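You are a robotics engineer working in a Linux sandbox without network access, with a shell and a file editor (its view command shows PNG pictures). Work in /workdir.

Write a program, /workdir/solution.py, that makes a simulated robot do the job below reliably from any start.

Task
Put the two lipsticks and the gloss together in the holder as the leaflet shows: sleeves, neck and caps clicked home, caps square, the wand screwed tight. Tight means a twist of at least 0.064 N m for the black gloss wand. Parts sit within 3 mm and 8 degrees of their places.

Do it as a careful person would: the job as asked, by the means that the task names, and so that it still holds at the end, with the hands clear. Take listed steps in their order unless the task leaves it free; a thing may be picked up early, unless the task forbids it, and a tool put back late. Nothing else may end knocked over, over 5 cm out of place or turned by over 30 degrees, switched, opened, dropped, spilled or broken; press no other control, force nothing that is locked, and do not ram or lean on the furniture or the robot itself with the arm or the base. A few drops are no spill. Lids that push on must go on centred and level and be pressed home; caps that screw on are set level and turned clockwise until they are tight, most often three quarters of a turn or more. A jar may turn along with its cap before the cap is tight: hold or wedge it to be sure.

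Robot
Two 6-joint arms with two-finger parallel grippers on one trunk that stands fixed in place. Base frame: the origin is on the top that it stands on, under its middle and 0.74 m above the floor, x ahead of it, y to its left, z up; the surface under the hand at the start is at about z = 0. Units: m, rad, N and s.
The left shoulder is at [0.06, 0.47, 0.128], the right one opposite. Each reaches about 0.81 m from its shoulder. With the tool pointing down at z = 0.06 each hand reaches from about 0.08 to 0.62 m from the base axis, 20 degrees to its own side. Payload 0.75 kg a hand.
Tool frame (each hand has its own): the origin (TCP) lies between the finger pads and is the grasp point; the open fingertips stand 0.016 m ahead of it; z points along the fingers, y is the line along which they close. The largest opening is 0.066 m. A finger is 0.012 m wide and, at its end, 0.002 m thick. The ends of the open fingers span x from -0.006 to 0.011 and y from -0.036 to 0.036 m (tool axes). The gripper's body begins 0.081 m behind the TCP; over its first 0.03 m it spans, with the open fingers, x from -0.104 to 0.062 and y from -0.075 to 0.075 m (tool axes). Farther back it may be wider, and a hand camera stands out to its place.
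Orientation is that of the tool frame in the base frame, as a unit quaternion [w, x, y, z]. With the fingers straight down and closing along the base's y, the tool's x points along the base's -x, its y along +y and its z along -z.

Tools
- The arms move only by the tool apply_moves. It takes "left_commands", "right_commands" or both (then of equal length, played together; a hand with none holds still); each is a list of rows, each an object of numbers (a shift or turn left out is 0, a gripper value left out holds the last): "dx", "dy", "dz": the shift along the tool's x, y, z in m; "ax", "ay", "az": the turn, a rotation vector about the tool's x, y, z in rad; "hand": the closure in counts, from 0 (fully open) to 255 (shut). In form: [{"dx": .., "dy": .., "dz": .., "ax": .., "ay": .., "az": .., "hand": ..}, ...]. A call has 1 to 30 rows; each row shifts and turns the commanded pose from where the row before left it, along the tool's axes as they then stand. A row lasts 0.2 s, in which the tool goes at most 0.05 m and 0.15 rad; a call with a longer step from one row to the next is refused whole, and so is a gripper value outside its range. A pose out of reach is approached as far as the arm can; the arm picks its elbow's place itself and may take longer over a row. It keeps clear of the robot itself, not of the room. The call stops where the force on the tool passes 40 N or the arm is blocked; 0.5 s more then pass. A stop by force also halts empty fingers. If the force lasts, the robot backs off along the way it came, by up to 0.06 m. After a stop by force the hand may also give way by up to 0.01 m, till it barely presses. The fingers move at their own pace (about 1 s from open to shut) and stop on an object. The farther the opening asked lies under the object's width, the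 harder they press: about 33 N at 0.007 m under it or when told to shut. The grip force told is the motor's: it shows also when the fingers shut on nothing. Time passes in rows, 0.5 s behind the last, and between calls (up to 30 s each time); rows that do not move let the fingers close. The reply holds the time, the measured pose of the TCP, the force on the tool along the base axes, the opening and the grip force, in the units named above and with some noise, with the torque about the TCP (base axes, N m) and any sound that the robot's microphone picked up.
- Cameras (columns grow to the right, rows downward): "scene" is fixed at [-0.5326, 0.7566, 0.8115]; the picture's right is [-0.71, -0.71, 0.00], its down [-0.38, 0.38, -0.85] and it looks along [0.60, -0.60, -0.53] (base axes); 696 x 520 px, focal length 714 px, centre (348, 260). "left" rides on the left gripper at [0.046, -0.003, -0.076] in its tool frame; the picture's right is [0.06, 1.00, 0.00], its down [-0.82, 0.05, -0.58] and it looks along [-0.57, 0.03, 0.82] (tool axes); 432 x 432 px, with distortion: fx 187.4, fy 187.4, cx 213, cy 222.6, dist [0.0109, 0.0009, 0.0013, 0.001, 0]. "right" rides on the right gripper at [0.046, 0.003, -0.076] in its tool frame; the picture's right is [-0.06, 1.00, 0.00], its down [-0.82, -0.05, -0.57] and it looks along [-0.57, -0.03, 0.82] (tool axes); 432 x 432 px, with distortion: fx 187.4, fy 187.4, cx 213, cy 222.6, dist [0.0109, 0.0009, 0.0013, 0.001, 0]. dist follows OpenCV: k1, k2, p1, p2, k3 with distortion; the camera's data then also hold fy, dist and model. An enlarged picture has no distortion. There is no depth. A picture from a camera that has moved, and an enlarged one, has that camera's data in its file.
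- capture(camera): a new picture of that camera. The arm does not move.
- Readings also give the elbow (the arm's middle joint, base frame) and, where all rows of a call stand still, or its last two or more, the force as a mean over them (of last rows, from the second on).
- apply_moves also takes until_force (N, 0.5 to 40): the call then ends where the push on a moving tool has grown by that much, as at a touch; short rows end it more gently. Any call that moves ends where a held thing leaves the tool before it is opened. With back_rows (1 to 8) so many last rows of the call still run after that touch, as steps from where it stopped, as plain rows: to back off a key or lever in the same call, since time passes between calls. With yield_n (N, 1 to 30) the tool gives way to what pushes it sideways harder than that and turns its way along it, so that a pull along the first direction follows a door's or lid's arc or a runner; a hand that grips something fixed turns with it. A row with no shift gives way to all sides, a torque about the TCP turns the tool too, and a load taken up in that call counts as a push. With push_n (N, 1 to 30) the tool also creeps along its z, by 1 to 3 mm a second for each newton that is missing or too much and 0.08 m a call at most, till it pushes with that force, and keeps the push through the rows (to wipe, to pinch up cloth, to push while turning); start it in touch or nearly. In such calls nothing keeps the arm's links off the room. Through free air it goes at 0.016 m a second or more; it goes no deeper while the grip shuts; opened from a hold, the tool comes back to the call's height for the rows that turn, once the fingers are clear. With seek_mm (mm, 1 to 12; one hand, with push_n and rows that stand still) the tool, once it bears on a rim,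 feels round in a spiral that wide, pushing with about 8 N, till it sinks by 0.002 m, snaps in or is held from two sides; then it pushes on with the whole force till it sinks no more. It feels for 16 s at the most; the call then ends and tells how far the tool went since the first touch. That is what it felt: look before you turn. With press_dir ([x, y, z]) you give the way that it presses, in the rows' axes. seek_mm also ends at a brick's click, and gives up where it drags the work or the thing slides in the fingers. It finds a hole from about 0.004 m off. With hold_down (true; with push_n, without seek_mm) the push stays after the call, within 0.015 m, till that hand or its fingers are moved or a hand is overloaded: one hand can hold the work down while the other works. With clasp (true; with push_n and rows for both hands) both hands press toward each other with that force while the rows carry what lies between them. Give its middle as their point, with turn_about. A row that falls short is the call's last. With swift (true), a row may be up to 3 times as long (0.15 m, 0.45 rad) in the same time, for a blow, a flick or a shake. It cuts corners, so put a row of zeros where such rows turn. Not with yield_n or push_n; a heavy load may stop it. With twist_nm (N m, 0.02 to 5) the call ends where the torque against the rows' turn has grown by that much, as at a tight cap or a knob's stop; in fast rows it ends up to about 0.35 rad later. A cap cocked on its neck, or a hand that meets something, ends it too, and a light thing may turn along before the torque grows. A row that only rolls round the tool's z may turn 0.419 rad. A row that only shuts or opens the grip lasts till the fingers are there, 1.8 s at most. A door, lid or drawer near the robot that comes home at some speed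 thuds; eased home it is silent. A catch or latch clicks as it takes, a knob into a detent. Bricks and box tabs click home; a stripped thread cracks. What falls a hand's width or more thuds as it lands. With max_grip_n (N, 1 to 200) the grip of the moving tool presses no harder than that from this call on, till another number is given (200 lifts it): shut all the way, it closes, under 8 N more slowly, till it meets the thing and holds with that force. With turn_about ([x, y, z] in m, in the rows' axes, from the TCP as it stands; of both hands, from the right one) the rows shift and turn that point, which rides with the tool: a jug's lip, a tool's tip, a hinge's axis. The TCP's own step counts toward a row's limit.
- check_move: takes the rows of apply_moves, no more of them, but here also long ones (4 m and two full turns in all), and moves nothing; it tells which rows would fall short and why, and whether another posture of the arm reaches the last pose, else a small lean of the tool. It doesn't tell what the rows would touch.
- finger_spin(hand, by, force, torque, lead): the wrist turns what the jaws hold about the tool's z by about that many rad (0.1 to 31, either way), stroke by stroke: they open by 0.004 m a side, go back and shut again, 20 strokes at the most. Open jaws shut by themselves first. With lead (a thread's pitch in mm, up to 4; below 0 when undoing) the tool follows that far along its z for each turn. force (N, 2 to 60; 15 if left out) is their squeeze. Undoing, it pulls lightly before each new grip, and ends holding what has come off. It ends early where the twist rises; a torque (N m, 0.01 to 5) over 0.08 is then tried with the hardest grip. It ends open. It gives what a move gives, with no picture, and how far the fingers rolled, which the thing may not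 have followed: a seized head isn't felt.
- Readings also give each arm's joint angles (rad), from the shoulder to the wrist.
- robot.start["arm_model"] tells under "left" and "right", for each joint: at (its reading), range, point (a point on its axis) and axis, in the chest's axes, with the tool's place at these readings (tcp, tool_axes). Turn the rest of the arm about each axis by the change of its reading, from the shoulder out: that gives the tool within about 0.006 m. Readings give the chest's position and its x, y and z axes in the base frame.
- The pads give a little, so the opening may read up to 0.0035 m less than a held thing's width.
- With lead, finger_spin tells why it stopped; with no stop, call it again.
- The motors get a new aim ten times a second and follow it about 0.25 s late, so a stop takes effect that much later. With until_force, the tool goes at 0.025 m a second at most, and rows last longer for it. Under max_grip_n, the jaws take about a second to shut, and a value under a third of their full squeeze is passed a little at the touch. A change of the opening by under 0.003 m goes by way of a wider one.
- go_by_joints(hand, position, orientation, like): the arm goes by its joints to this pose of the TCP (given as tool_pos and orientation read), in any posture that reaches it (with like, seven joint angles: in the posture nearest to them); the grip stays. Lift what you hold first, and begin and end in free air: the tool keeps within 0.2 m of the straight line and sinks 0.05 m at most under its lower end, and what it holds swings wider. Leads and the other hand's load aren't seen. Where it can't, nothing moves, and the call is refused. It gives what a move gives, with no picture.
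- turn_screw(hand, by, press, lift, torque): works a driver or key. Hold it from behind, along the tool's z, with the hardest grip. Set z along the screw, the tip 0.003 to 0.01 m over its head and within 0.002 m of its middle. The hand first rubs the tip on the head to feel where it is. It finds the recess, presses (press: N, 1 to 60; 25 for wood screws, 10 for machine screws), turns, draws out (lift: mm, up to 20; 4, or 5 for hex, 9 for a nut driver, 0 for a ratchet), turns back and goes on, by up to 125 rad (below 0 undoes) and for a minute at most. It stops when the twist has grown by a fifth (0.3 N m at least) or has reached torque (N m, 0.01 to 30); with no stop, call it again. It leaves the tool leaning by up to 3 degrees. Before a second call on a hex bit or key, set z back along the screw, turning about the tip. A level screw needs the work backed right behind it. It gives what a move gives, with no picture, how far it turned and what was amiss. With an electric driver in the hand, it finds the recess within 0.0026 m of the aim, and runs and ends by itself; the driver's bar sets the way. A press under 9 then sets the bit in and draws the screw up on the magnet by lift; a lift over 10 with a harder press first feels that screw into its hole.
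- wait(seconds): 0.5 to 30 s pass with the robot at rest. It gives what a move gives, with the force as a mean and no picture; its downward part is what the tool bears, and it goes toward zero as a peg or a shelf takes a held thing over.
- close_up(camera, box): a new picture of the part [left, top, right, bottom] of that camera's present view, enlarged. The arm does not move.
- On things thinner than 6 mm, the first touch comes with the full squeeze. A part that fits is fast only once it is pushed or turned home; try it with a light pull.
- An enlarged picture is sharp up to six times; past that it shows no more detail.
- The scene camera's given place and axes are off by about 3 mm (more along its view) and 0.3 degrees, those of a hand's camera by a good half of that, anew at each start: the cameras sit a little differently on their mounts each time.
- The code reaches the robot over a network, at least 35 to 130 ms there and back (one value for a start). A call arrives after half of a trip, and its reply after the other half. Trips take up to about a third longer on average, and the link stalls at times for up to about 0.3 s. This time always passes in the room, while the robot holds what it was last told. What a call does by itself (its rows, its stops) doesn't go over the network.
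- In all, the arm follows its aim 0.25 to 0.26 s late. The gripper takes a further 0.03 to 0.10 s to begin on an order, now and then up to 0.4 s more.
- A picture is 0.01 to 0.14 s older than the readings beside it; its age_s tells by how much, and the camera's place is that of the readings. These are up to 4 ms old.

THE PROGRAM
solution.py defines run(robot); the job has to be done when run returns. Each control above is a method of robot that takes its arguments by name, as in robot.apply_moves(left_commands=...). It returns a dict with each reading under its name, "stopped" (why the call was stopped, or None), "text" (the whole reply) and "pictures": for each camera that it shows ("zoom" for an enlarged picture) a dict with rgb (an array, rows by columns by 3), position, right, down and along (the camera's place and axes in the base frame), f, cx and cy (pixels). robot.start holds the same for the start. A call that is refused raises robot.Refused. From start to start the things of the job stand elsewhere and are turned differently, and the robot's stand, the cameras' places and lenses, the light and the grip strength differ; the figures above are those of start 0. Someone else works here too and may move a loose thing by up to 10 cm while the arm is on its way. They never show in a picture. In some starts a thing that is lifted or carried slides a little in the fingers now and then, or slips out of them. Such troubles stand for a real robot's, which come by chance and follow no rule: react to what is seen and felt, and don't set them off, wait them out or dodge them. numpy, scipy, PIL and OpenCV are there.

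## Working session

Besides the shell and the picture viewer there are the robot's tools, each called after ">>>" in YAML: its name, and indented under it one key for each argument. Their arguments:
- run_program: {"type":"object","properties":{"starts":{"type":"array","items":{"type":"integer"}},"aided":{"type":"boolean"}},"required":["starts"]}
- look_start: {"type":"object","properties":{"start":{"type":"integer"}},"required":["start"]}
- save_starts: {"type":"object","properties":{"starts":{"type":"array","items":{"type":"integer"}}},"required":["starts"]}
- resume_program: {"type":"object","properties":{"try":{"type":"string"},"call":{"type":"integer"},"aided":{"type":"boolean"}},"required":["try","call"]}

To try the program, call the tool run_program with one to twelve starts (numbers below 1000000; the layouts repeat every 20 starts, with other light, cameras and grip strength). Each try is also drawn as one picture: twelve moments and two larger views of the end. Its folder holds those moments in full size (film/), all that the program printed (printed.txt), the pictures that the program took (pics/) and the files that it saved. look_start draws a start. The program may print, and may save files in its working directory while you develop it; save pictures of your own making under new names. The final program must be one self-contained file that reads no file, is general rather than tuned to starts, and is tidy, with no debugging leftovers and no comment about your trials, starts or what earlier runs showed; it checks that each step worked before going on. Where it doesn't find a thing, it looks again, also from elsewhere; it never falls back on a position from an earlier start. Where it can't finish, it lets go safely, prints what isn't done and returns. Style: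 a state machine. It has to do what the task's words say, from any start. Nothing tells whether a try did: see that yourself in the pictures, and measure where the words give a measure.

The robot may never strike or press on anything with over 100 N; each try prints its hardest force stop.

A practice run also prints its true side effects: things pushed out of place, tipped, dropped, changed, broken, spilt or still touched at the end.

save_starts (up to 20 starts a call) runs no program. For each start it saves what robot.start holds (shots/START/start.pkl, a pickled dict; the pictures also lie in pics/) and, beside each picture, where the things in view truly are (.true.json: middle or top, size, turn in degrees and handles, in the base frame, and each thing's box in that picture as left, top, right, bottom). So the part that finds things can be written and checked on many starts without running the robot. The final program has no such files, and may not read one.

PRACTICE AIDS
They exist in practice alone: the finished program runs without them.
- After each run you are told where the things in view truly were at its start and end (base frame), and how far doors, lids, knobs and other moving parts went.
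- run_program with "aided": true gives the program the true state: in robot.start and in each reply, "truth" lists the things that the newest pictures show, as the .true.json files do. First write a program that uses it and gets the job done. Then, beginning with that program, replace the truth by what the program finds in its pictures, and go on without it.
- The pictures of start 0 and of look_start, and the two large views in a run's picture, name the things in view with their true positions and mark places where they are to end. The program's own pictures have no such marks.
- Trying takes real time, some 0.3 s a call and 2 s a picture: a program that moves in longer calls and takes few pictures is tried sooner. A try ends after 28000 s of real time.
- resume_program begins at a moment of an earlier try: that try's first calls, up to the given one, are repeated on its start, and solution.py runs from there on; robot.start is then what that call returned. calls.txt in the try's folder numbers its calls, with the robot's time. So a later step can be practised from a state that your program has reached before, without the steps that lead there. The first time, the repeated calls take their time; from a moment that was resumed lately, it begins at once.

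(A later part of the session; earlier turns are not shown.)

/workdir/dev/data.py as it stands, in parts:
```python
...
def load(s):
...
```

```bash
cd /workdir && cat src/c_vision.py src/d_calibration.py dev/trace.py dev/lib.py dev/data.py
```

```text
# ---------------------------------------------------------------------------- pictures

HUES = {  # lines through log(red / green), log(green / blue), once the board's green is at BOARD_HUE
    "ground": [(-0.2, 0.1), (0.12, 0.24), (0.19, 0.37)],
    "plain": [(0.0, 0.02), (0.04, 0.08)],
    "petal": [(0.22, 0.03), (0.42, 0.0), (0.62, -0.1)],
    "garnet": [(0.72, 0.02), (0.9, -0.13), (1.8, -0.45)],
    "coral": [(0.42, 0.32), (0.62, 0.5), (0.95, 1.0)],
    "gold": [(0.0, 0.55), (0.3, 0.65), (0.42, 1.4)],
}
BOARD_HUE = np.array(HUES["ground"][0])
HUE_ORIGIN, HUE_STEP = -0.6, 0.02


def hue_tables():
    """For each named colour, how likely it is over a grid of hues."""
    grid = HUE_ORIGIN + HUE_STEP * np.stack(np.meshgrid(np.arange(120), np.arange(120)), -1)
    nearness = {}
    for name, line in HUES.items():
        points = np.vstack([np.linspace(a, b, 25) for a, b in itertools.pairwise(line)])
        gap = np.linalg.norm(grid[:, :, None] - points, axis=3).min(2)
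        nearness[name] = (0.04 ** 2 + gap ** 2) ** -2
    return {name: (value / sum(nearness.values())).astype(np.float32) for name, value in nearness.items()}


HUE_TABLES = hue_tables()


class View:
    """A picture without distortion, with the pose of its camera."""

    def __init__(self, picture):
        self.focal = picture["f"]
        self.centre = np.array([picture["cx"], picture["cy"]]) - 0.5
        self.rgb = picture["rgb"]
        if picture.get("dist") is not None:
            lens = np.array([[self.focal, 0, self.centre[0]], [0, picture["fy"], self.centre[1]], [0, 0, 1]])
            ideal = np.diag([self.focal, self.focal, 1.0])
            ideal[:2, 2] = self.centre
            self.rgb = cv2.undistort(self.rgb, lens, np.asarray(picture["dist"]), None, ideal)
        u, _, vt = np.linalg.svd(np.stack([picture["right"], picture["down"], picture["along"]], 1))
        self.pose = pose(picture["position"], u @ vt)
        self.size = np.array(self.rgb.shape[1::-1])
        self.image = cv2.GaussianBlur(self.rgb.astype(np.float32) / 128, (0, 0), 0.6)
        self.hidden = np.zeros(self.rgb.shape[:2], np.uint8)
        self.cast = np.zeros(2)

    @cached_property
    def hues(self):
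        return -np.diff(np.log(self.image + 0.04), axis=2)

    @cached_property
    def colours(self):
        """For each named colour, how likely each pixel has it."""
        cells = ((self.hues - self.cast - HUE_ORIGIN) / HUE_STEP).astype(np.float32)
        colours = {name: cv2.remap(table, cells, None, cv2.INTER_LINEAR, borderMode=cv2.BORDER_REPLICATE)
                   for name, table in HUE_TABLES.items()}
        return dict(colours, black=colours["plain"] * np.clip(3 - 4 * self.image.mean(2), 0, 1))

    @cached_property
    def grain(self):
        return grain_of(self.image, 1.4)

    def from_frame(self, T):
        """The same view, with its pose told in the frame that has the pose T."""
        view = copy.copy(self)
        view.pose = inverse(T) @ self.pose
        return view

    def pixels(self, points):
        """Where points in the camera's frame show."""
        return self.centre + self.focal * points[..., :2] / np.maximum(points[..., 2:], 1e-3)

    def project(self, points):
        return self.pixels(carry(inverse(self.pose), points))

    def ray(self, pixel):
        return self.pose[:3, :3] @ np.append((pixel - self.centre) / self.focal, 1)

    def on_level(self, pixel, height):
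        ray = self.ray(pixel)
        return self.pose[:3, 3] + ray * (height - self.pose[2, 3]) / min(ray[2], -1e-3)

    def shows(self, pixels, border=2):
        inside = ((pixels >= border) & (pixels < self.size - 1 - border)).all(-1)
        return inside & (sample(self.hidden, pixels, cv2.INTER_NEAREST) == 0)

    def cover(self, mask, corners):
        """Marks the pixels of a convex body."""
        seen = carry(inverse(self.pose), corners)
        seen = seen[seen[:, 2] > 0.02]
        if len(seen) > 2:
            cv2.fillConvexPoly(mask, cv2.convexHull(np.clip(self.pixels(seen), -8000, 8000).astype(np.int32)), 1)

    def hide(self, bodies, margin):
        """Marks the pixels of convex bodies as hidden, and widens all that is hidden by so many pixels."""
        for corners in bodies:
            self.cover(self.hidden, corners)
        self.hidden = cv2.dilate(self.hidden, cv2.getStructuringElement(cv2.MORPH_ELLIPSE, (2 * margin + 1,) * 2))

    def hide_fingers(self, camera_in_tool, opening, margin, bodies=()):
        """Marks the pixels of the hand's own fingers, and of other bodies, as hidden."""
        self.hidden[:] = 0
        to_camera = inverse(camera_in_tool)
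        finger = np.vstack([finger_section(back, opening) for back in (0, 30, 52, 66)])
        root = np.array([[x, opening / 2 / MM + y, z] for x, z in ((33, -42), (33, -60), (-25, -70))
                         for y in (6, 60)]) * MM
        for points, mirror in itertools.product((finger, root), (1, -1)):
            seen = carry(to_camera, points * (1, mirror, 1))
            corners = np.clip(self.pixels(seen), -8000, 8000).astype(np.int32)
            cv2.fillConvexPoly(self.hidden, cv2.convexHull(corners), 1)
        self.hide(bodies, int(margin * self.focal / 0.1 + 1.5))


def grain_of(image, blur):
    """The edges' strength, up to 1, as a vector at twice the angle of their normal."""
    image = np.sqrt(cv2.GaussianBlur(image, (0, 0), 0.5) + 0.03)
    x, y = cv2.Sobel(image, -1, 1, 0) / 8, cv2.Sobel(image, -1, 0, 1) / 8
    strength = (x * x + y * y).sum(2, keepdims=True) + 0.012 ** 2
    return cv2.GaussianBlur(np.stack([(x * x - y * y).sum(2), 2 * (x * y).sum(2)], 2) / strength, (0, 0), blur)


def sample(image, pixels, method=cv2.INTER_LINEAR):
    """The image's values at an array of pixels."""
    flat = np.asarray(pixels, np.float32).reshape(-1, 2)
    grid = np.resize(flat, (len(flat) // 1024 + 1, 1024, 2)) if len(flat) else np.zeros((1, 1, 2), np.float32)
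    values = cv2.remap(image, grid, None, method, borderMode=cv2.BORDER_REPLICATE)
    return values.reshape(-1, *image.shape[2:])[:len(flat)].reshape(np.shape(pixels)[:-1] + image.shape[2:])


class Match:
    """The edges of a shape, each tied to the best edge in the picture within reach pixels."""

    def __init__(self, view, shape, T, reach, masked=True):
        self.view = view
        points, tangents, contrast = shape.edges(inverse(T)[:3, 3], reach > 8)
        seen = carry(T, points)
        pixels = view.pixels(seen)
        inside = (seen[:, 2] > 0.03) & ((pixels > 3) & (pixels < view.size - 4)).all(1)
        if masked:
            inside &= view.shows(pixels)
        points, tangents, pixels = points[inside], tangents[inside], pixels[inside]
        along = unit(view.pixels(carry(T, points + MM * tangents)) - pixels)
        normals = np.stack([-along[:, 1], along[:, 0]], 1)
        steps = np.arange(-reach - 1, reach + 1.1, 0.5)
        line = pixels[:, None] + steps[:, None] * normals[:, None]
        profile = sum(sample(view.image, line + k * along[:, None], cv2.INTER_CUBIC) for k in (-1, 0, 1)) / 3
        change = profile[:, :-4] - profile[:, 4:]
        strength = np.linalg.norm(change, axis=2) if contrast is None else (change * contrast[inside, None]).sum(2)
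        peaks = (strength[:, 1:-1] >= strength[:, :-2]) & (strength[:, 1:-1] > strength[:, 2:])
        if masked:
            peaks &= view.shows(line[:, 3:-3])
        merit = peaks * strength[:, 1:-1] * np.exp(-0.5 * (steps[3:-3] / (0.8 * reach)) ** 2)
        best = merit.argmax(1) + 1
        before, peak, after = (strength[np.arange(len(best)), best + k] for k in (-1, 0, 1))
        offset = steps[best + 2] + 0.25 * (before - after) / np.minimum(before - 2 * peak + after, -1e-6)
        found = (merit.max(1) > 0.02) & (peak > 0.04)
        self.expected = len(points)
        self.points, self.normals = points[found], normals[found]
        self.targets = (pixels + offset[:, None] * normals)[found]

    def misses(self, T):
        return ((self.targets - self.view.pixels(carry(T, self.points))) * self.normals).sum(1)

    def agreement(self, T):
        """The share of the expected edges that lie where the pose puts them."""
        return (np.abs(self.misses(T)) < 1.2).sum() / max(self.expected, 20)


def adjust(match, place, x, prior, reaches, noise=1.0):
    """Fits the numbers x so that the poses place(x) put the matched edges where they show.

    match(poses, reach) ties the edges to the picture; prior is the mean and information of x.
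    Returns x, its information and each match's agreement.
    """
    mean, known = prior
    for reach in reaches:
        matches = match(place(x), reach)

        def misses(y):
            return np.concatenate([m.misses(T) for m, T in zip(matches, place(y))])

        miss = misses(x)
        slopes = np.stack([miss - misses(x + 1e-5 * e) for e in np.eye(len(x))], 1) / 1e-5
        step = np.zeros(len(x))
        for scale in (0.6, 0.35, 0.25, 0.25):
            weights = (1 + ((miss - slopes @ step) / (scale * reach)) ** 2) ** -2 / (noise * reach / 3) ** 2
            information = known + slopes.T @ (slopes * weights[:, None])
            step = np.linalg.solve(information, slopes.T @ (weights * miss) + known @ (mean - x))
        x = x + step
    return x, information, [m.agreement(T) for m, T in zip(matches, place(x))]


def about_zero(*doubts):
    """A prior for adjust: numbers near zero, each with its doubt."""
    return np.zeros(len(doubts)), np.diag(np.array(doubts) ** -2.0)


def greenness(view):
    """1 on the board's green, -1 on other colours and 0 where it is too dark or hidden to tell."""
    red, green, blue = np.moveaxis(np.log(view.image + 0.05), 2, 0)
    lit = (view.image.max(2) > 0.42) & (view.hidden == 0)
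    return (np.clip((green - red - 0.07) / 0.04, -1, 1) * lit).astype(np.float32)


def find_board(views):
    """The x, y and yaw at which the board best covers the green in the views."""
    cell = 4 * MM
    grid = np.stack(np.meshgrid(np.arange(-0.1, 0.75, cell), np.arange(-0.6, 0.6, cell), [BOARD_TOP],
                                indexing="ij"), -1)[:, :, 0]
    evidence = np.zeros(grid.shape[:2], np.float32)
    for view in views:
        pixels = view.project(grid)
        evidence += sample(greenness(view), pixels) * view.shows(pixels)
    span = np.arange(-75, 76) * cell
    local = np.stack(np.meshgrid(span[30:-30], span, [0], indexing="ij"), -1)[:, :, 0]
    best = (-np.inf,)
    for yaw in np.arange(-20, 21, 2) * DEG:
        turned = np.abs(local @ about_z(yaw))[..., :2]
        on_board = (turned < BOARD_SLAB[1][:2]).all(-1) & (turned > HOLDER_BLOCK[1][:2]).any(-1)
        scores = cv2.matchTemplate(evidence, on_board.astype(np.float32), cv2.TM_CCORR)
        _, score, _, (column, row) = cv2.minMaxLoc(scores)
        best = max(best, (score, *grid[row + 45, column + 75, :2], yaw))
    return np.array(best[1:])


# ---------------------------------------------------------------------------- calibration

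ARM_DOUBT = np.r_[np.array([1.2, 0.6, 0.8, 2.2, 1.5, 2.2]) * DEG,  # joint offsets
                  np.array([0.08, 0.3, 0.8, 0.8]) * DEG,  # bending per N m, shoulder to wrist
                  [1.6 * MM] * 3, [0.2 * DEG] * 3]  # the camera's seat
VIEW_DOUBT = np.r_[[0.35 * MM] * 3, [0.07 * DEG] * 3]
USUAL_LOAD = np.array([6.0, 3.6, 0, 0])
BOARD_SAMPLES = np.array(list(itertools.product(np.linspace(-0.11, 0.11, 8), np.linspace(-0.26, 0.26, 18), [BOARD_TOP])))


class Calibration:
    """A running estimate of the board's and the holder's places and of both arms' errors."""

    BOARD, HOLDER = np.arange(3), np.arange(3, 6)
    ARMS = {"left": np.arange(6, 22), "right": np.arange(22, 38)}

    def __init__(self):
        self.x = np.zeros(38)
        self.covariance = np.diag(np.r_[np.ones(6), ARM_DOUBT, ARM_DOUBT] ** 2)
        self.greens = {name: [] for name in self.ARMS}

    @property
    def board(self):
        return flat_pose(*self.x[self.BOARD])

    @property
    def holder(self):
        return flat_pose(*self.x[self.HOLDER])

    def errors(self, arm):
        return self.x[self.ARMS[arm.name]]

    def place_board(self, place):
        """Starts anew from a rough place of the board, with the holder on it."""
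        self.x[self.BOARD] = place
        self.x[self.HOLDER] = *carry(self.board, HOLDER_ON_BOARD)[:2], place[2]
        self.covariance[:6] = self.covariance[:, :6] = 0
        self.loosen(10 * MM)

    def loosen(self, shift):
        """Allows for a move of the board by about that much."""
        doubt = np.diag([shift, shift, shift / 0.25]) ** 2
        self.covariance[:6, :6] += np.kron([[1, 1], [1, 1.001]], doubt)

    @staticmethod
    def true_tool(arm, q, errors):
        bending = np.r_[0, errors[6:10] * (arm.linkage.weight(q)[1:5] - USUAL_LOAD), 0]
        return arm.linkage.tool(q + errors[:6] + bending)

    def update(self, arm, view, q, bodies):
        """Learns from a picture taken at the joint readings q and sets the view's pose.

        Returns how well the board's and the holder's edges agree with the picture.
        """
        used = np.r_[self.BOARD, self.HOLDER, self.ARMS[arm.name]]
        mean = np.r_[self.x[used], np.zeros(6)]
        doubt = self.covariance[np.ix_(used, used)]
        known = np.diag(np.r_[np.zeros(len(used)), VIEW_DOUBT ** -2])
        known[:-6, :-6] = np.linalg.inv(doubt)
        shapes = (BOARD, HOLDER, finger_drawing(arm.opening))

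        def camera(x):
            return nudged(self.true_tool(arm, q, x[6:22]) @ nudged(arm.mount, x[16:22]), x[22:])

        def place(x):
            seen = inverse(camera(x))
            return seen @ flat_pose(*x[:3]), seen @ flat_pose(*x[3:6]), inverse(nudged(arm.mount, x[16:22]))

        def match(poses, reach):
            return [Match(view, BOARD, poses[0], reach), Match(view, HOLDER, poses[1], reach),
                    Match(view, shapes[2], poses[2], min(reach, 8), masked=False)]

        def middle(x):
            return view.pixels(carry(place(x)[1], HOLDER_TOP * UP))

        slopes = np.stack([middle(mean + 1e-5 * e) - middle(mean) for e in np.eye(len(mean))], 1) / 1e-5
        spread = np.sqrt(np.trace(slopes @ np.linalg.solve(known, slopes.T)))
        reaches = [r for r in (30, 24, 18, 14, 10) if r < 3 * spread] + [7, 5, 4, 3, 3]
        view.pose = camera(mean)
        view.hide_fingers(nudged(arm.mount, mean[16:22]), arm.opening, 2.5 * MM, bodies)
        x, information, agreement = adjust(match, place, mean, (mean, known), reaches)
        view.pose = camera(x)
        gain = self.covariance[:, used] @ known[:-6, :-6]
        self.x = self.x + gain @ (x - mean)[:-6]
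        self.covariance -= gain @ (doubt - np.linalg.inv(information)[:-6, :-6]) @ gain.T
        view.hide_fingers(nudged(arm.mount, x[16:22]), arm.opening, 0.5 * MM)
        self.balance(view, self.greens[arm.name])
        return agreement

    def balance(self, view, greens):
        """Sets a view's colour cast from the board's green in that camera's pictures so far."""
        pixels = view.project(carry(self.board, BOARD_SAMPLES))
        pixels = pixels[view.shows(pixels) & (sample(greenness(view), pixels) > 0)]
        greens.extend(sample(view.hues, pixels))
        if greens:
            view.cast = np.median(greens, 0) - BOARD_HUE


# ---- dev harness
import pickle, time, traceback, sys
np.set_printoptions(precision=1, suppress=True, linewidth=220)
CALL_LIMIT, TIME_LIMIT = 800, 1300
class Abort(Exception): pass
class Tap:
    def __init__(s, robot):
        s.robot, s.start, s.Refused, s.calls, s.truth, s.fresh = robot, robot.start, robot.Refused, [], {}, set()
        s.note(robot.start); s.t = 0
    def note(s, r):
        if r.get("truth"):
            s.fresh = {t["name"] for t in r["truth"]}
            for t in r["truth"]: s.truth[t["name"]] = t
    def __getattr__(s, name):
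        def call(**kw):
            if len(s.calls) > CALL_LIMIT or s.t > TIME_LIMIT: raise Abort()
            try: r = getattr(s.robot, name)(**kw)
            except s.Refused as e:
                s.calls.append((name, kw, str(e))); log("   REFUSED", name, e); raise
            s.note(r); s.t = r.get("time_s", s.t)
            s.calls.append((name, kw, dict(r, pictures={k: dict(p, rgb=None) for k, p in (r.get("pictures") or {}).items()})))
            if r.get("stopped") or r.get("heard"): log("   #%d" % len(s.calls), name, "stopped:", r.get("stopped"), "heard:", r.get("heard"))
            return r
        return call
LOGF = []
def log(*a):
    if not LOGF: LOGF.append(open("trace.txt", "w"))
    print(*a, file=LOGF[0], flush=True)
def truth_of(job, part):
    tap = job.robot
    ts = [t for n, t in tap.truth.items() if all(w in n for w in part.name.split())]
    b = tap.truth.get("green work board")
    if not ts or not b: return None
    M = job.calibration.board @ inverse(flat_pose(*b["centre"][:2], (b["yaw"] + 90) * DEG))
    return dict(ts[0], centre=carry(M, ts[0]["centre"]), fresh=ts[0]["name"] in tap.fresh)
def versus(job, part, T):
    if T is None: s = "NONE"
    else:
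        c = carry(T, part.solid.length / 2 * UP); s = f"{c / MM} tilt {np.arccos(np.clip(T[2, 2], -1, 1)) / DEG:.0f}"
    t = truth_of(job, part)
    if t:
        s += f" | true tilt {t['tilt']}" + ("" if t["fresh"] else " (old)")
        if T is None: s += f" at {t['centre'] / MM}"
        else:
            d = (c - t["centre"]) / MM; s += f" err {d}" + (" <<<" if np.linalg.norm(d) > 2.5 and t["fresh"] else "")
            if part.solid.square and t["tilt"] < 10: s += f" yaw err {wrapped(np.arctan2(T[1, 0], T[0, 0]) - t['yaw'] * DEG, np.pi / 2) / DEG:.0f} true {wrapped(t['yaw'], 90)}"
    return s
def descr(m):
    if m is None or m.arm is None: return "NO MOVE"
    R = m.tool[:3, :3]; hd = np.arctan2(-R[0, 1], R[1, 1]); tilt = np.arcsin(np.clip(R[:, 2] @ about_z(hd)[:, 0], -1, 1))
    return f"{m.arm.name} c{m.cost:.1f} pad {carry(m.tool, PAD) / MM} hd {hd / DEG:.0f} tilt {tilt / DEG:.0f} roll {np.arcsin(R[2, 1]) / DEG:.0f} op {m.opening / MM:.0f}"
def hdiff(a, b): return f"d{(a[:3, 3] - b[:3, 3]) / MM} r{turn_vector(a[:3, :3] @ b[:3, :3].T) / DEG}"
JOB = []
def wrap_state(name):
    f = getattr(Job, name)
    def g(job):
        part = job.todo[0] if job.todo else None; t0 = time.process_time(); old = job.hold
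        log(f"[{len(job.robot.calls)} t{job.robot.t:.0f}] {name} {part.name if part else ''}")
        nxt = f(job)
        if name == "survey":
            for p in job.todo: log("    ", p.name, versus(job, p, p.pose), "score %.2f margin %.0f" % (getattr(p, "score", 0), getattr(p, "margin", 0)), "rival" * (p.rival is not None), "socket" * (p.socket is not None))
            log("     leaflet", (inverse(job.calibration.board) @ job.scene.leaflet)[:3, 3] / MM, "board", job.calibration.x[:6] * 1000, "cpu %.0f" % (time.process_time() - t0))
        if name == "choose" and nxt == job.approach: log("     pick", descr(job.move))
        if name == "inspect": log("    ", versus(job, part, part.pose), "margin %.0f" % part.margin)
        if name == "grasp": log("     width %.1f" % (job.arm.opening / MM))
        if name == "bring" and job.hold is not None:
            kept, slid, scores, lengths = part.holds
            log("     to", descr(job.move), "| kept", hdiff(kept, old), "slid", hdiff(slid, old), scores, lengths)
            log("     held", versus(job, part, job.arm.tool @ job.hold))
        return nxt
    g.__name__ = name
    setattr(Job, name, g)
for _n in "orient survey choose inspect approach grasp bring set_down insert check screw advance withdraw recover finish".split():
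    if hasattr(Job, _n): wrap_state(_n)
DUMPS = []
def pack(v): return dict(png=cv2.imencode(".png", v.rgb)[1], focal=v.focal, centre=v.centre, pose=v.pose.copy(), cast=v.cast, hidden=cv2.imencode(".png", v.hidden)[1], agreement=getattr(v, "agreement", None))
def dump(kind, part, views, **more):
    job = JOB[0]
    DUMPS.append(dict(kind=kind, call=len(job.robot.calls), name=part.name, views=[pack(v) for v in views], truth=truth_of(job, part), x=job.calibration.x.copy(), arm=job.arm.name, opening=job.arm.opening,
                      others={p.name: p.pose for p in job.scene.others(part)}, state=sys._getframe(2).f_code.co_name, **more))
_refind = refind
def refind(scene, part, views):
    dump("refind", part, views, pose=part.pose, socket=part.socket)
    before = part.middle; ok = _refind(scene, part, views)
    log("     refind", ok, "score %.2f" % part.score, "shift", (part.middle - before) / MM, versus(JOB[0], part, part.pose), "agree", *[np.round(np.array(v.agreement) * 100).astype(int) for v in views])
    return ok
_seen_hold = seen_hold
def seen_hold(part, hold, tool, views):
    dump("hold", part, views, hold=hold, tool=tool)
    return _seen_hold(part, hold, tool, views)
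_feel = Arm.feel_for_hole
def feel(arm):
    job = JOB[0]; t = job.robot.t; _feel(arm)
    log("     seek %.0f s" % (job.robot.t - t), (arm.tool @ job.hold - job.move.tool @ job.hold)[:3, 3] / MM, [l for l in arm.reply["text"].split("\n") if not l.startswith(("left_", "right_", "chest", "time_s", "stopped")) and ":" in l and "truth" not in l][:4])
Arm.feel_for_hole = feel
_follow = Arm.follow
def follow(arm, path, learn=True):
    _follow(arm, path, learn)
    caller = sys._getframe(1)
    if caller.f_code.co_name == "lower":
        job = JOB[0]; goal = caller.f_locals["goal"]
        log("         level %.1f" % (caller.f_locals["level"] / MM), (arm.tool @ job.hold - goal @ job.hold)[:3, 3] / MM, arm.reply[arm.name + "_ft_force"])
    elif caller.f_code.co_name in ("settle", "move", "travel"):
        goal = caller.f_locals["goal"]
        log("       ", caller.f_code.co_name, len(path), (carry(arm.tool, PAD) - carry(goal, PAD)) / MM, turn_vector(arm.tool[:3, :3] @ goal[:3, :3].T) / DEG)
Arm.follow = follow
_press = Arm.press
def press(arm, point, force):
    _press(arm, point, force); job = JOB[0]
    log("         press", (arm.tool @ job.hold - job.move.tool @ job.hold)[:3, 3] / MM, arm.reply[arm.name + "_ft_force"])
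Arm.press = press
_spin = Arm.spin
def spin(arm, *a):
    r = _spin(arm, *a); log("     spin", r, "q6 %.1f" % arm.q[5], [l for l in arm.reply["text"].split("\n") if l.startswith(("strokes", "heard"))])
    return r
Arm.spin = spin
def run(robot):
    tap = Tap(robot); job = Job(tap); JOB.append(job)
    try: job.run()
    except Abort:
        log("ABORT"); print("abort")
    except Exception:
        log(traceback.format_exc()); print(traceback.format_exc()[-700:])
    for p in job.scene.parts:
        t = truth_of(job, p)
        if t: log("END", p.name, (t["centre"] - carry(job.scene.seat(p), p.solid.length / 2 * UP)) / MM, t["tilt"], t["yaw"])
    log("calls", len(tap.calls), "cpu", time.process_time())
    pickle.dump(DUMPS, open("dumps.pkl", "wb"))
    if type(robot).__name__ != "Replay": pickle.dump(dict(start=robot.start, calls=tap.calls), open("calls.pkl", "wb"))
import glob,pickle,sys,time
for f in sorted(glob.glob('/workdir/src/[a-z]_*.py')): exec(compile(open(f).read(),f,'exec'))
from sheet import sheet
np.set_printoptions(precision=3,suppress=True,linewidth=200)
class FakeRobot:
    def __init__(s,start): s.start=start
def dots(view,shape,T,im=None,col=(255,255,0),scale=2):
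    if im is None: im=cv2.resize(view.rgb,None,fx=scale,fy=scale,interpolation=cv2.INTER_CUBIC)
    P=shape.edges(inverse(T)[:3,3],False)[0]; Q=carry(T,P)
    for u in view.pixels(Q[Q[:,2]>0.02]):
        if abs(u).max()<2000: cv2.circle(im,tuple(((u+.5)*scale-.5).round().astype(int)),1,col,-1)
    return im
from lib import *
import os
def replay(path, verbose=False):
    """replays the calibration; returns cal, arms, survey views, close views, truth (calibrated frame)"""
    D=pickle.load(open(path,'rb')); st=D['start']
    cal=Calibration(); arms={h:Arm(FakeRobot(st),h,cal) for h in('left','right')}
    views=[View(st['pictures'][c]) for c in('left','right','scene')]
    for a,v in zip(arms.values(),views): v.hide_fingers(a.mount,a.opening,3*MM)
    cal.place_board(find_board(views))
    for a,v in zip(arms.values(),views): a.place_view(v)
    out=[]
    for l in D['log']:
        if l['tag']=='scene': continue
        v=View(dict(l['pic'],rgb=cv2.imdecode(l['pic']['rgb'],1))); v.tag=l['tag']; a=arms[l['arm']]; a.opening=l['opening']; v.arm=l['arm']
        a.place_view(v); v.board=cal.board; v.opening=a.opening; v.cam=a.camera_in_tool; out.append(v)
        if verbose: print(l['arm'],v.tag,np.array(v.agreement),cal.x[:3]*1000)
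    for v in out: v.pose=cal.board@inverse(v.board)@v.pose
    T={k:dict(t) for k,t in D['truth'].items()}
    b=T['green work board']; M=cal.board@inverse(flat_pose(*b['centre'][:2],(b['yaw']+90)*DEG))
    for t in T.values(): t['centre']=carry(M,t['centre']); t['yaw']=None if t.get('yaw') is None else t['yaw']+np.arctan2(M[1,0],M[0,0])/DEG
    return dict(x=cal.x,P=cal.covariance,truth=T,views=[dict(rgb=v.rgb,f=v.focal,c=v.centre,pose=v.pose,tag=v.tag,arm=v.arm,opening=v.opening,cam=v.cam,agreement=v.agreement) for v in out])
def load(s):
    c=f'/tmp/cache_{s}.pkl'
    if not os.path.exists(c): pickle.dump(replay(f'/workdir/data/{s}.pkl'),open(c,'wb'))
    D=pickle.load(open(c,'rb')); cal=Calibration(); cal.x=D['x']; cal.covariance=D['P']; survey,close=[],[]
    for d in D['views']:
        P=d['pose']; v=View(dict(rgb=d['rgb'],f=d['f'],cx=d['c'][0]+.5,cy=d['c'][1]+.5,position=P[:3,3],right=P[:3,0],down=P[:3,1],along=P[:3,2]))
        v.tag=d['tag']; v.arm=d['arm']; v.agreement=d['agreement']; v.hide_fingers(d['cam'],d['opening'],0.5*MM); v.tool=v.pose@inverse(d['cam']); v.cam=d['cam']; v.opening=d['opening']; cal.balance(v,cal.greens[v.arm])
        (survey if 'survey' in v.tag else close).append(v)
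    return cal,survey,close,D['truth']
def crop(v,p,half,size=160,rgb=None):
    u=v.project(np.array(p)); r=half*v.focal/carry(inverse(v.pose),p)[2]
    A=np.array([[2*r/size,0,u[0]-r],[0,2*r/size,u[1]-r]])
    return cv2.warpAffine(v.rgb if rgb is None else rgb,A,(size,size),flags=cv2.INTER_CUBIC|cv2.WARP_INVERSE_MAP)
STARTS=list(range(200,220))
```

View /workdir/start0/pics/000_scene.png

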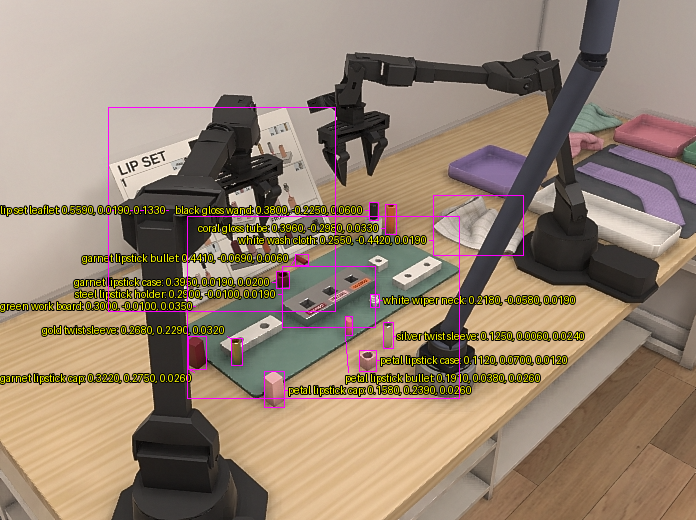

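```bash
cd /workdir && ls runs/026_start222 && grep -n "gloss wand" runs/026_start222/trace.txt | head -30 && sed -n '/choose wiper neck/,$p' runs/026_start222/trace.txt | cut -c1-220 | head -150
```

```text
calls.pkl
calls.txt
dumps.pkl
film
film.png
pics
printed.txt
solution.py
trace.txt
25:     gloss wand [ 376.7 -227.9   58.1] tilt 0 | true tilt 0 err [ 0.1 -0.  -1.9] score 0.58 margin 0  socket
348:[358 t452] choose gloss wand
350:[358 t452] approach gloss wand
353:[362 t456] grasp gloss wand
359:[367 t464] bring gloss wand
363:[371 t466] insert gloss wand
380:[389 t484] check gloss wand
382:[392 t484] screw gloss wand
477:[529 t914] advance gloss wand
491:END gloss wand [ 0.7  1.  -2. ] 0 2.0
[328 t418] choose wiper neck
     pick right c0.0 pad [170.3 -64.3  18.6] hd 77 tilt 0 roll 0 op 24
[328 t418] approach wiper neck
        travel 17 [ 1.   0.4 -0.6] [ 0.6  0.2 -0.1]
        travel 22 [-3.9 -2.9 -1.4] [-0.1  0.   0.6]
     refind True score 0.50 shift [ 0.7  0.2 -0. ] [171.  -64.1  11.1] tilt 0 | true tilt 0 err [0.8 0.8 0.1] agree [ 30   0 100]
[334 t430] grasp wiper neck
        settle 1 [-1.6  0.6  1.4] [ 0.3 -0.1  0.1]
        settle 1 [-0.8  0.8  1.7] [0.2 0.  0. ]
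        move 5 [0.3 0.3 1.6] [0.1 0.1 0.3]
        settle 1 [ 0.6 -0.1  0.9] [ 0.1 -0.1 -0.3]
        settle 1 [-1.1  0.2 -1.5] [-0.1  0.1 -0.1]
        settle 1 [-0.5 -0.7 -0.9] [-0.5  0.3  0.3]
        move 3 [0.7 1.6 0.8] [ 0.5 -0.3 -0.2]
     width 11.1
[342 t439] bring wiper neck
        travel 8 [ 0.2 -0.9  1. ] [ 0.4 -0.  -0.1]
     to right c0.0 pad [287.1 -71.9  93.4] hd 60 tilt 1 roll -0 op 20 | kept d[ 0.6 -0.  -0.2] r[-0.1  1.9  0. ] slid d[ 0.7  0.  -0.3] r[-0.1  2.1  0. ] [104.  104.1] [268.1 268.2]
     held [287.6 -72.4 108.1] tilt 1 | true tilt 0 err [ 0.4 -0.1  0.1]
[346 t442] insert wiper neck
        move 2 [-0.1 -0.5  0.7] [-0.2  0.3 -0.2]
        settle 1 [ 0.1 -0.1 -0.6] [-0.1  0.1 -0.2]
         level 8.0 [0.4 0.8 9.5] [1.2, 2.0, 3.1]
         level 4.0 [0.3 0.7 4.7] [0.5, 1.3, 4.6]
         level 0.0 [0.4 0.6 1.2] [1.7, 1.5, 6.3]
   #352 apply_moves stopped: None heard: snap
         level -4.0 [ 0.8  1.5 -0. ] [-0.1, 1.8, 10.1]
        move 4 [ 1.   0.9 -0.3] [-0.1 -0.1 -0.2]
[355 t452] check wiper neck
     refind True score 0.45 shift [ 0.4 -0.1  0.5] [287.9 -71.4  87.5] tilt 0 | true tilt 0 err [ 0.7 -0.1  0.5] agree [ 0 83 89] [86 89  0]
[358 t452] advance wiper neck
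[358 t452] choose gloss wand
     pick right c0.0 pad [ 376.7 -227.9   87.1] hd 37 tilt -0 roll 0 op 31
[358 t452] approach gloss wand
        travel 6 [-1.5 -0.5 -1.3] [ 0.  -0.   0.1]
     refind True score 0.55 shift [ 0.5 -0.5  0.4] [ 377.1 -228.4   58.5] tilt 0 | true tilt 0 err [ 0.5  0.2 -1.5] agree [ 40   0 100]
[362 t456] grasp gloss wand
        settle 1 [-0.1 -0.5  0.1] [ 0.3 -0.2 -0.1]
        move 7 [0.5 0.2 1.2] [-0.1 -0.3  0. ]
        settle 1 [0.5 0.1 0.8] [ 0.2 -0.   0.1]
        move 10 [ 0.4  0.2 -0.2] [-0.1 -0.1 -0.3]
     width 17.3
[367 t464] bring gloss wand
        travel 8 [-0.1  0.2  1.2] [-0.1 -0.1 -0. ]
     to right c0.0 pad [287.2 -71.6 110.3] hd 60 tilt -0 roll 0 op 27 | kept d[-1.5 -0.1 -1.5] r[ 0.  -0.5  0. ] slid d[-1.3  0.  -1.6] r[-0.1 -0.4 -0. ] [137.4 137.3] [289.  289.3]
     held [287.7 -70.  156.6] tilt 1 | true tilt 1 err [ 0.5  0.3 -0.4]
[371 t466] insert gloss wand
        move 3 [-0.4  0.2  0.1] [0.1 0.1 0.1]
         level 59.1 [-0.6  0.7 60.2] [3.9, 6.6, 4.5]
         level 54.3 [-0.5  0.2 55.2] [4.1, 6.9, 5.0]
         level 49.4 [-0.6  0.3 50.4] [1.0, 2.5, 4.5]
         level 44.6 [-0.2  0.9 45.7] [2.2, 3.4, 4.5]
         level 39.7 [-0.2  1.  41.5] [-0.2, 1.5, 5.6]
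         level 34.9 [-0.7 -0.3 34.8] [1.2, 2.3, 5.4]
         level 30.0 [-0.6  0.2 31. ] [0.0, 0.7, 4.3]
         level 25.1 [-0.4  0.4 26.4] [0.7, 1.3, 4.1]
         level 20.3 [-0.7  0.6 21.8] [0.3, 0.9, 5.3]
         level 15.4 [-0.5  0.2 16. ] [-1.7, -1.7, 2.1]
         level 10.6 [ 0.2  1.6 13.6] [2.9, 4.5, 4.0]
         level 5.7 [-0.5  0.5  6.7] [1.3, 2.6, 4.6]
         level 0.9 [-0.5  0.5  1.4] [0.0, 1.1, 5.3]
         level -4.0 [ 0.4  1.9 -0.2] [2.0, 4.2, 13.5]
        move 5 [0.8 0.  0.8] [-0.  -0.  -0.1]
[389 t484] check gloss wand
     refind True score 0.65 shift [ 0.4 -0.1  0. ] [287.8 -71.4  82. ] tilt 0 | true tilt 0 err [ 0.6 -0.1  0. ] agree [  0  74 100] [84 89  0]
[392 t484] screw gloss wand
        travel 11 [ 0.2 -0.2  0.6] [ 0.1 -0.1 -0.1]
     refind True score 0.62 shift [-0.1  0.2 -0.6] [287.7 -71.2  81.5] tilt 0 | true tilt 0 err [ 0.5  0.1 -0.5] agree [ 0 65 47] [87 89  0]
        settle 1 [-0.   0.1  1.2] [0.  0.  0.1]
        settle 1 [-0.   0.1  1.2] [0.  0.  0.3]
        move 7 [-0.4 -0.1 -0.5] [-0.2  0.2  0.1]
   #401 finger_spin stopped: it has come off its thread and is still held heard: pop
     spin (2.286, False) q6 1.3 ['heard: pop', 'strokes: 2']
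        move 5 [ 0.9  1.2 10.7] [ 1.3 -1.   0.2]
        travel 24 [ 0.4 -0.4 -1.6] [-0.1  0.1  0. ]
     refind True score 0.65 shift [ 0.1 -0.3 -1.1] [287.9 -71.5  80.4] tilt 0 | true tilt 0 err [ 0.7 -0.2 -0.6] agree [ 0 68 98] [84 89  0]
        move 7 [0.4 0.3 2. ] [ 0.1 -0.   0.1]
        settle 1 [0.3 0.3 1.8] [ 0.1 -0.   0.1]
        settle 1 [0.3 0.2 1.6] [ 0.1 -0.   0.1]
        settle 1 [-0.   0.   1.4] [ 0.1 -0.   0.1]
     spin (3.997, False) q6 2.2 ['strokes: 3']
        move 5 [ 0.9  0.2 10.1] [ 1.4 -0.9  0. ]
        travel 34 [-0.9  0.2 -1.4] [-0.2  0.1  0.1]
     refind True score 0.64 shift [ 0.   0.1 -0.3] [287.9 -71.4  80.1] tilt 0 | true tilt 0 err [ 0.7 -0.2 -0.9] agree [ 0 61 98] [84 90  0]
        settle 1 [-0.1  0.2 -0.5] [-0.1 -0.   0.1]
        move 7 [-0.4  0.4  2.2] [-0.  -0.1  0.2]
        settle 1 [-0.4 -0.1  0.5] [ 0.1  0.1 -0.1]
     spin (3.997, False) q6 2.6 ['strokes: 4']
        move 5 [0.6 0.7 9.4] [ 1.1 -0.4 -0.1]
        travel 39 [-0.5  0.1 -0.7] [ 0.4 -0.1 -0.1]
     refind True score 0.64 shift [ 0.2  0.2 -0.3] [288.  -71.3  79.8] tilt 0 | true tilt 0 err [ 0.8 -0.  -1.2] agree [  0  65 100] [84 90  0]
        move 7 [-0.8  0.1  3.8] [ 0.5 -0.2 -0. ]
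        settle 1 [0.1 0.1 0.6] [ 0.  0. -0.]
     spin (3.997, False) q6 2.6 ['strokes: 4']
        move 5 [ 0.9  0.7 10.7] [ 1.5 -1.  -0.2]
        travel 39 [-1.2 -0.6 -1.1] [-0.4  0.4 -0.8]
     refind True score 0.66 shift [-0.1  0.1 -0.3] [288.  -71.2  79.5] tilt 0 | true tilt 0 err [ 0.8  0.1 -0.5] agree [ 0 64 98] [84 90  0]
        settle 1 [ 0.3  0.5 -1. ] [-0.1  0.1  0.4]
        move 7 [0.6 2.2 2.3] [ 0.4 -0.2  0.3]
        settle 1 [-0.3  0.7  0.5] [ 0.1 -0.   0.2]
     spin (3.997, False) q6 1.5 ['strokes: 3']
        move 5 [1.5 0.5 9.5] [ 1.2 -0.9 -0.1]
        travel 27 [0.7 1.2 2.9] [ 0.3 -0.2 -0.4]
     refind True score 0.66 shift [-0.  -0.2 -0.1] [288.  -71.3  79.4] tilt 0 | true tilt 0 err [-0.2 -0.2 -0.6] agree [ 0 66 93] [87 90  0]
        settle 1 [0.7 1.  1.9] [0.3 0.  0. ]
        settle 1 [-0.1 -0.  -0.2] [-0.1  0.1  0. ]
        move 7 [-0.7 -0.6 -1. ] [-0.1  0.1  0.2]
        settle 1 [-0.7 -0.8 -1.1] [-0.1  0.1  0.1]
        settle 1 [-0.3 -0.3 -0.5] [-0.1  0.1  0.1]
     spin (3.997, False) q6 2.6 ['strokes: 4']
        move 5 [ 0.7 -0.2  9.3] [ 1.4 -0.9 -0.1]
        travel 38 [-1.9 -0.8 -1.4] [-0.6  0.2 -0.4]
     refind True score 0.65 shift [-0.  -0.  -0.3] [288.  -71.4  79.1] tilt 0 | true tilt 0 err [-0.2 -0.2 -0.9] agree [ 0 65 74] [87 90  0]
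        settle 1 [-0.4  1.4  0.1] [0.2 0.1 0.3]
        settle 1 [-0.1  0.9  1.1] [0.5 0.  0.3]
        move 7 [0.5 0.4 0.7] [ 0.2 -0.4 -0. ]
   #467 finger_spin stopped: the arm has no room for the strokes heard: None
     spin (3.718, False) q6 2.2 ['strokes: 5']
        move 5 [0.9 0.5 9.7] [ 1.2 -0.9 -0.4]
        travel 35 [-0.2  1.8  0. ] [ 0.2  0.1 -0.1]
     refind True score 0.65 shift [-0.   0.2 -0.7] [288.  -71.2  78.4] tilt 0 | true tilt 0 err [ 0.8 -0.1 -0.6] agree [ 0 65 98] [87 90  0]
        settle 1 [-0.1  1.1  0.6] [ 0.1 -0.   0.3]
        settle 1 [-0.4  0.3 -0.2] [-0.   0.2  0.3]
        move 7 [-0.7  0.3  2.8] [ 0.1 -0.  -0. ]
        settle 1 [-0.7  0.1  1.2] [ 0.1 -0.  -0. ]
        settle 1 [-0.6  0.3 -0.3] [-0.1  0.1 -0. ]
     spin (3.997, False) q6 1.6 ['strokes: 4']
        move 5 [0.5 1.1 9.8] [ 1.3 -0.9 -0.1]
        travel 28 [-0.2  0.6  0.7] [ 0.2 -0.2 -0.1]
     refind True score 0.67 shift [-0.1  0.2 -0.1] [287.9 -71.1  78.2] tilt 0 | true tilt 0 err [ 0.7  0.1 -0.8] agree [ 0 65 79] [87 90  0]
        move 7 [-0.7  0.2  2.8] [ 0.2 -0.2  0.1]
        settle 1 [-0.9 -0.1  1.2] [0.  0.  0.1]
        settle 1 [-0.5  0.3  1.1] [ 0.1 -0.1  0.1]
        settle 1 [-0.5  0.5  0.5] [ 0.1 -0.1  0.1]
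     spin (3.997, False) q6 2.2 ['strokes: 3']
        move 5 [ 1.1  0.3 11.6] [ 1.3 -1.  -0.1]
        travel 34 [-0.   1.3 -1.3] [-0.   0.2 -0.1]
     refind True score 0.64 shift [-0.1 -0.4 -1.2] [287.8 -71.3  77. ] tilt 0 | true tilt 0 err [ 0.6 -0.2 -1. ] agree [  0  65 100] [89 88  0]
        settle 1 [0.1 1.3 1.1] [ 0.1 -0.1  0. ]
        settle 1 [-0.2  0.7  1.2] [0.2 0.  0. ]
        move 7 [-0.9  0.3  1. ] [ 0.3 -0.1  0.1]
        settle 1 [-0.6  0.4  0.1] [0.1 0.1 0.2]
     spin (3.997, False) q6 2.2 ['strokes: 3']
        move 5 [ 0.4  1.  10.9] [ 1.4 -0.6 -0.1]
        travel 34 [-0.4 -0.5 -2.2] [-0.1  0.1 -0.2]
     refind True score 0.64 shift [0.1 0.4 0.4] [287.9 -71.   77.5] tilt 0 | true tilt 0 err [ 0.7  0.1 -0.5] agree [ 0 66 73] [87 89  0]
        settle 1 [-0.  -0.1  0.5] [ 0.1 -0.1 -0.1]
        move 7 [0.2 0.8 3.4] [ 0.3 -0.1 -0. ]
        settle 1 [0.1 1.  2.1] [ 0.3 -0.1 -0. ]
        settle 1 [-0.6 -0.4 -0.1] [-0.1  0.1 -0. ]
```

```bash
cd /workdir && python3 - <<'E'
import pickle
D=pickle.load(open('runs/026_start222/calls.pkl','rb'))
for i,(n,kw,r) in enumerate(D['calls']):
    if n=='finger_spin':
        print(i+1,kw); print('\n'.join(l for l in r['text'].split('\n') if not l.startswith(('left','chest','truth')))[:1500]); print()
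E
tail -5 runs/026_start222/calls.txt; cat runs/026_start222/printed.txt | tail
```

```text
401 {'hand': 'right', 'by': 4.0, 'force': 20, 'torque': 0.08, 'lead': 2}
time_s: 500.4
right_tool_pos: [0.2867, -0.066, 0.124]
right_orientation: [-0.013, 0.109, 0.994, 0.011]
right_ft_force: [1.7, 2.7, 1.7]
right_ft_torque: [-0.25, 0.18, -0.04]
right_width: 0.0175
right_grip_force: 18.8
right_joint angles: [1.045, 0.384, 0.0, 1.391, 0.033, 1.358, 1.257]
right_elbow: [0.1431, -0.3238, 0.3827]
heard: pop
fingers rolled: 2.286
strokes: 2
stopped: it has come off its thread and is still held

412 {'hand': 'right', 'by': 4.0, 'force': 20, 'torque': 0.08, 'lead': 2}
time_s: 531.0
right_tool_pos: [0.2882, -0.0665, 0.1268]
right_orientation: [-0.019, 0.541, 0.84, 0.007]
right_ft_force: [4.9, 6.5, 3.1]
right_mean force: [4.6, 6.58, 3.2]
right_ft_torque: [-0.24, 0.22, 0.06]
right_width: 0.0287
right_grip_force: 0.0
right_joint angles: [1.04, 0.379, 0.0, 1.389, 0.038, 1.36, 2.176]
right_elbow: [0.1436, -0.3244, 0.3829]
fingers rolled: 3.997
strokes: 3

423 {'hand': 'right', 'by': 4.0, 'force': 20, 'torque': 0.08, 'lead': 2}
time_s: 573.5
right_tool_pos: [0.2877, -0.0673, 0.1257]
right_orientation: [-0.015, 0.717, 0.697, 0.001]
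right_ft_force: [-3.9, -6.6, -2.8]
right_mean force: [-2.68, -5.41, -2.03]
right_ft_torque: [0.29, -0.13, -0.02]
right_width: 0.0287
right_grip_force: 0.0
right_joint angles: [1.044, 0.379, 0.0, 1.391, 0.03, 1.36, 2.637]
right_elbow: [0.1447, -0.3293, 0.3822]
fingers rolled: 3.997
strokes: 4

433 {'hand': 'right', 'by': 4.0, 'force': 20, 'torque': 0.08, 'lead': 2}
time_s: 614.9
right_tool_pos: [0.2886, -0.0656, 0.1234]
right_orientation: [-0.017, 0.712, 0.701, 0.001]
right_ft_force: [1.5, 1.9, 1.9]
right_mean force: [1.35, 1.91, 1.16]
right_ft_torque: [-0.18, 0.15, 0.02]
right_width: 0.0285
right_grip_force: 0.1
right_joint angles: [1.042, 0.386, 0.0, 1.388, 0.033, 1.354, 2.621]
right_elbow: [0.1483, -0.3237, 0.3813]
fingers rolled: 3.997
strokes: 4

444 {'hand': 'right', 'by': 4.0, 'force': 20, 'torque': 0.08, 'lead': 2}
time_s: 648.5
right_tool_pos: [0.2875, -0.0665, 0.1224]
right_orientation: [-0.014, 0.249, 0.968, 0.012]
right_ft_force: [2.1, 1.4, -0.1]
right_mean force: [1.5, 2.45, 1.17]
right_ft_torque: [-0.17, 0.16, 0.04]
right_width: 0.0283
right_grip_force: 0.1
right_joint angles: [1.042, 0.38, 0.0, 1.4, 0.035, 1.347, 1.538]
right_elbow: [0.1437, -0.3266, 0.3844]
fingers rolled: 3.997
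strokes: 3

456 {'hand': 'right', 'by': 4.0, 'force': 20, 'torque': 0.08, 'lead': 2}
time_s: 687.8
right_tool_pos: [0.2894, -0.0655, 0.126]
right_orientation: [-0.018, 0.693, 0.721, 0.005]
right_ft_force: [1.7, 1.2, 1.0]
right_mean force: [1.43, 2.19, 1.39]
right_ft_torque: [-0.19, 0.15, -0.06]
right_width: 0.0283
right_grip_force: 0.1
right_joint angles: [1.04, 0.382, 0.0, 1.388, 0.035, 1.354, 2.564]
right_elbow: [0.1464, -0.3242, 0.3841]
fingers rolled: 3.997
strokes: 4

467 {'hand': 'right', 'by': 4.0, 'force': 20, 'torque': 0.08, 'lead': 2}
time_s: 734.0
right_tool_pos: [0.2891, -0.0655, 0.1261]
right_orientation: [-0.018, 0.563, 0.826, 0.008]
right_ft_force: [5.0, 8.2, 4.3]
right_ft_torque: [-0.31, 0.22, 0.03]
right_width: 0.0176
right_grip_force: 18.9
right_joint angles: [1.04, 0.382, 0.0, 1.386, 0.035, 1.354, 2.229]
right_elbow: [0.1423, -0.3265, 0.3807]
fingers rolled: 3.718
strokes: 5
stopped: the arm has no room for the strokes

480 {'hand': 'right', 'by': 4.0, 'force': 20, 'torque': 0.08, 'lead': 2}
time_s: 776.8
right_tool_pos: [0.2895, -0.0659, 0.1251]
right_orientation: [-0.015, 0.273, 0.962, 0.011]
right_ft_force: [3.6, 5.1, 2.3]
right_mean force: [3.97, 5.64, 2.23]
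right_ft_torque: [-0.12, 0.11, 0.03]
right_width: 0.0287
right_grip_force: 0.0
right_joint angles: [1.038, 0.384, 0.0, 1.384, 0.037, 1.358, 1.583]
right_elbow: [0.1462, -0.3226, 0.3841]
fingers rolled: 3.997
strokes: 4

491 {'hand': 'right', 'by': 4.0, 'force': 20, 'torque': 0.08, 'lead': 2}
time_s: 808.1
right_tool_pos: [0.2876, -0.0658, 0.125]
right_orientation: [-0.018, 0.539, 0.842, 0.006]
right_ft_force: [1.2, 2.7, 1.5]
right_mean force: [1.05, 1.51, 0.95]
right_ft_torque: [-0.21, 0.16, 0.03]
right_width: 0.0286
right_grip_force: 0.0
right_joint angles: [1.042, 0.382, 0.0, 1.388, 0.037, 1.358, 2.171]
right_elbow: [0.1445, -0.326, 0.3841]
fingers rolled: 3.997
strokes: 3

503 {'hand': 'right', 'by': 4.0, 'force': 20, 'torque': 0.08, 'lead': 2}
time_s: 841.7
right_tool_pos: [0.2883, -0.0649, 0.1242]
right_orientation: [-0.016, 0.535, 0.845, 0.006]
right_ft_force: [1.1, 1.6, 0.3]
right_mean force: [1.22, 1.44, 0.77]
right_ft_torque: [-0.21, 0.14, 0.04]
right_width: 0.0286
right_grip_force: 0.1
right_joint angles: [1.044, 0.387, 0.0, 1.384, 0.033, 1.358, 2.164]
right_elbow: [0.1458, -0.327, 0.3829]
fingers rolled: 3.997
strokes: 3

515 {'hand': 'right', 'by': 4.0, 'force': 20, 'torque': 0.08, 'lead': 2}
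time_s: 877.8
right_tool_pos: [0.2847, -0.0655, 0.1261]
right_orientation: [-0.012, 0.641, 0.768, -0.007]
right_ft_force: [-5.7, -10.6, -1.3]
right_mean force: [-6.01, -10.34, -2.28]
right_ft_torque: [0.29, -0.16, -0.03]
right_width: 0.0285
right_grip_force: 0.1
right_joint angles: [1.052, 0.391, 0.0, 1.368, 0.026, 1.389, 2.436]
right_elbow: [0.1426, -0.3242, 0.3829]
fingers rolled: 3.997
strokes: 3

527 {'hand': 'right', 'by': 4.0, 'force': 20, 'torque': 0.08, 'lead': 2}
time_s: 911.8
right_tool_pos: [0.2881, -0.0648, 0.1239]
right_orientation: [-0.019, 0.544, 0.839, 0.009]
right_ft_force: [0.2, 2.4, 1.7]
right_mean force: [1.29, 1.96, 0.86]
right_ft_torque: [-0.17, 0.14, 0.04]
right_width: 0.0286
right_grip_force: 0.0
right_joint angles: [1.042, 0.382, 0.0, 1.393, 0.038, 1.347, 2.183]
right_elbow: [0.1444, -0.326, 0.3871]
fingers rolled: 3.997
strokes: 3

528 912.6 s apply_moves
529 914.2 s apply_moves
530 921.0 s apply_moves
531 924.2 s apply_moves
532 924.3 s close_up
The set is together.
```

```bash
cd /workdir && grep -ln "twist_nm\|finger_spin" dev/*.py runs/*/solution.py 2>/dev/null | head -40; ls runs | head -80 | tr '\n' ' '
```

```text
dev/ex8.py
dev/ex9.py
dev/j1.py
runs/011_start9/solution.py
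runs/016_start9/solution.py
runs/017_start9/solution.py
runs/022_start9/solution.py
runs/024_start200/solution.py
runs/024_start202/solution.py
runs/025_start200/solution.py
runs/025_start202/solution.py
runs/025_start205/solution.py
runs/025_start213/solution.py
runs/026_start220/solution.py
runs/026_start221/solution.py
runs/026_start222/solution.py
runs/026_start223/solution.py
runs/026_start226/solution.py
runs/026_start227/solution.py
runs/026_start232/solution.py
runs/026_start236/solution.py
002_start0 003_start0 003_start15 004_start1 004_start6 005_start2 005_start28 005_start9 006_start9 007_start9 008_start9 009_start9 010_start9 011_start9 012_start9 013_start9 014_start9 015_start9 016_start9 017_start9 018_start100 018_start115 019_start200 019_start201 019_start203 019_start204 019_start205 019_start206 019_start207 019_start212 019_start214 019_start215 020_start202 020_start208 020_start209 020_start210 020_start211 020_start213 020_start216 020_start217 020_start218 020_start219 021_start201 022_start9 023_start9 024_start200 024_start202 025_start200 025_start202 025_start205 025_start213 026_start220 026_start221 026_start222 026_start223 026_start226 026_start227 026_start232 026_start236 
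```

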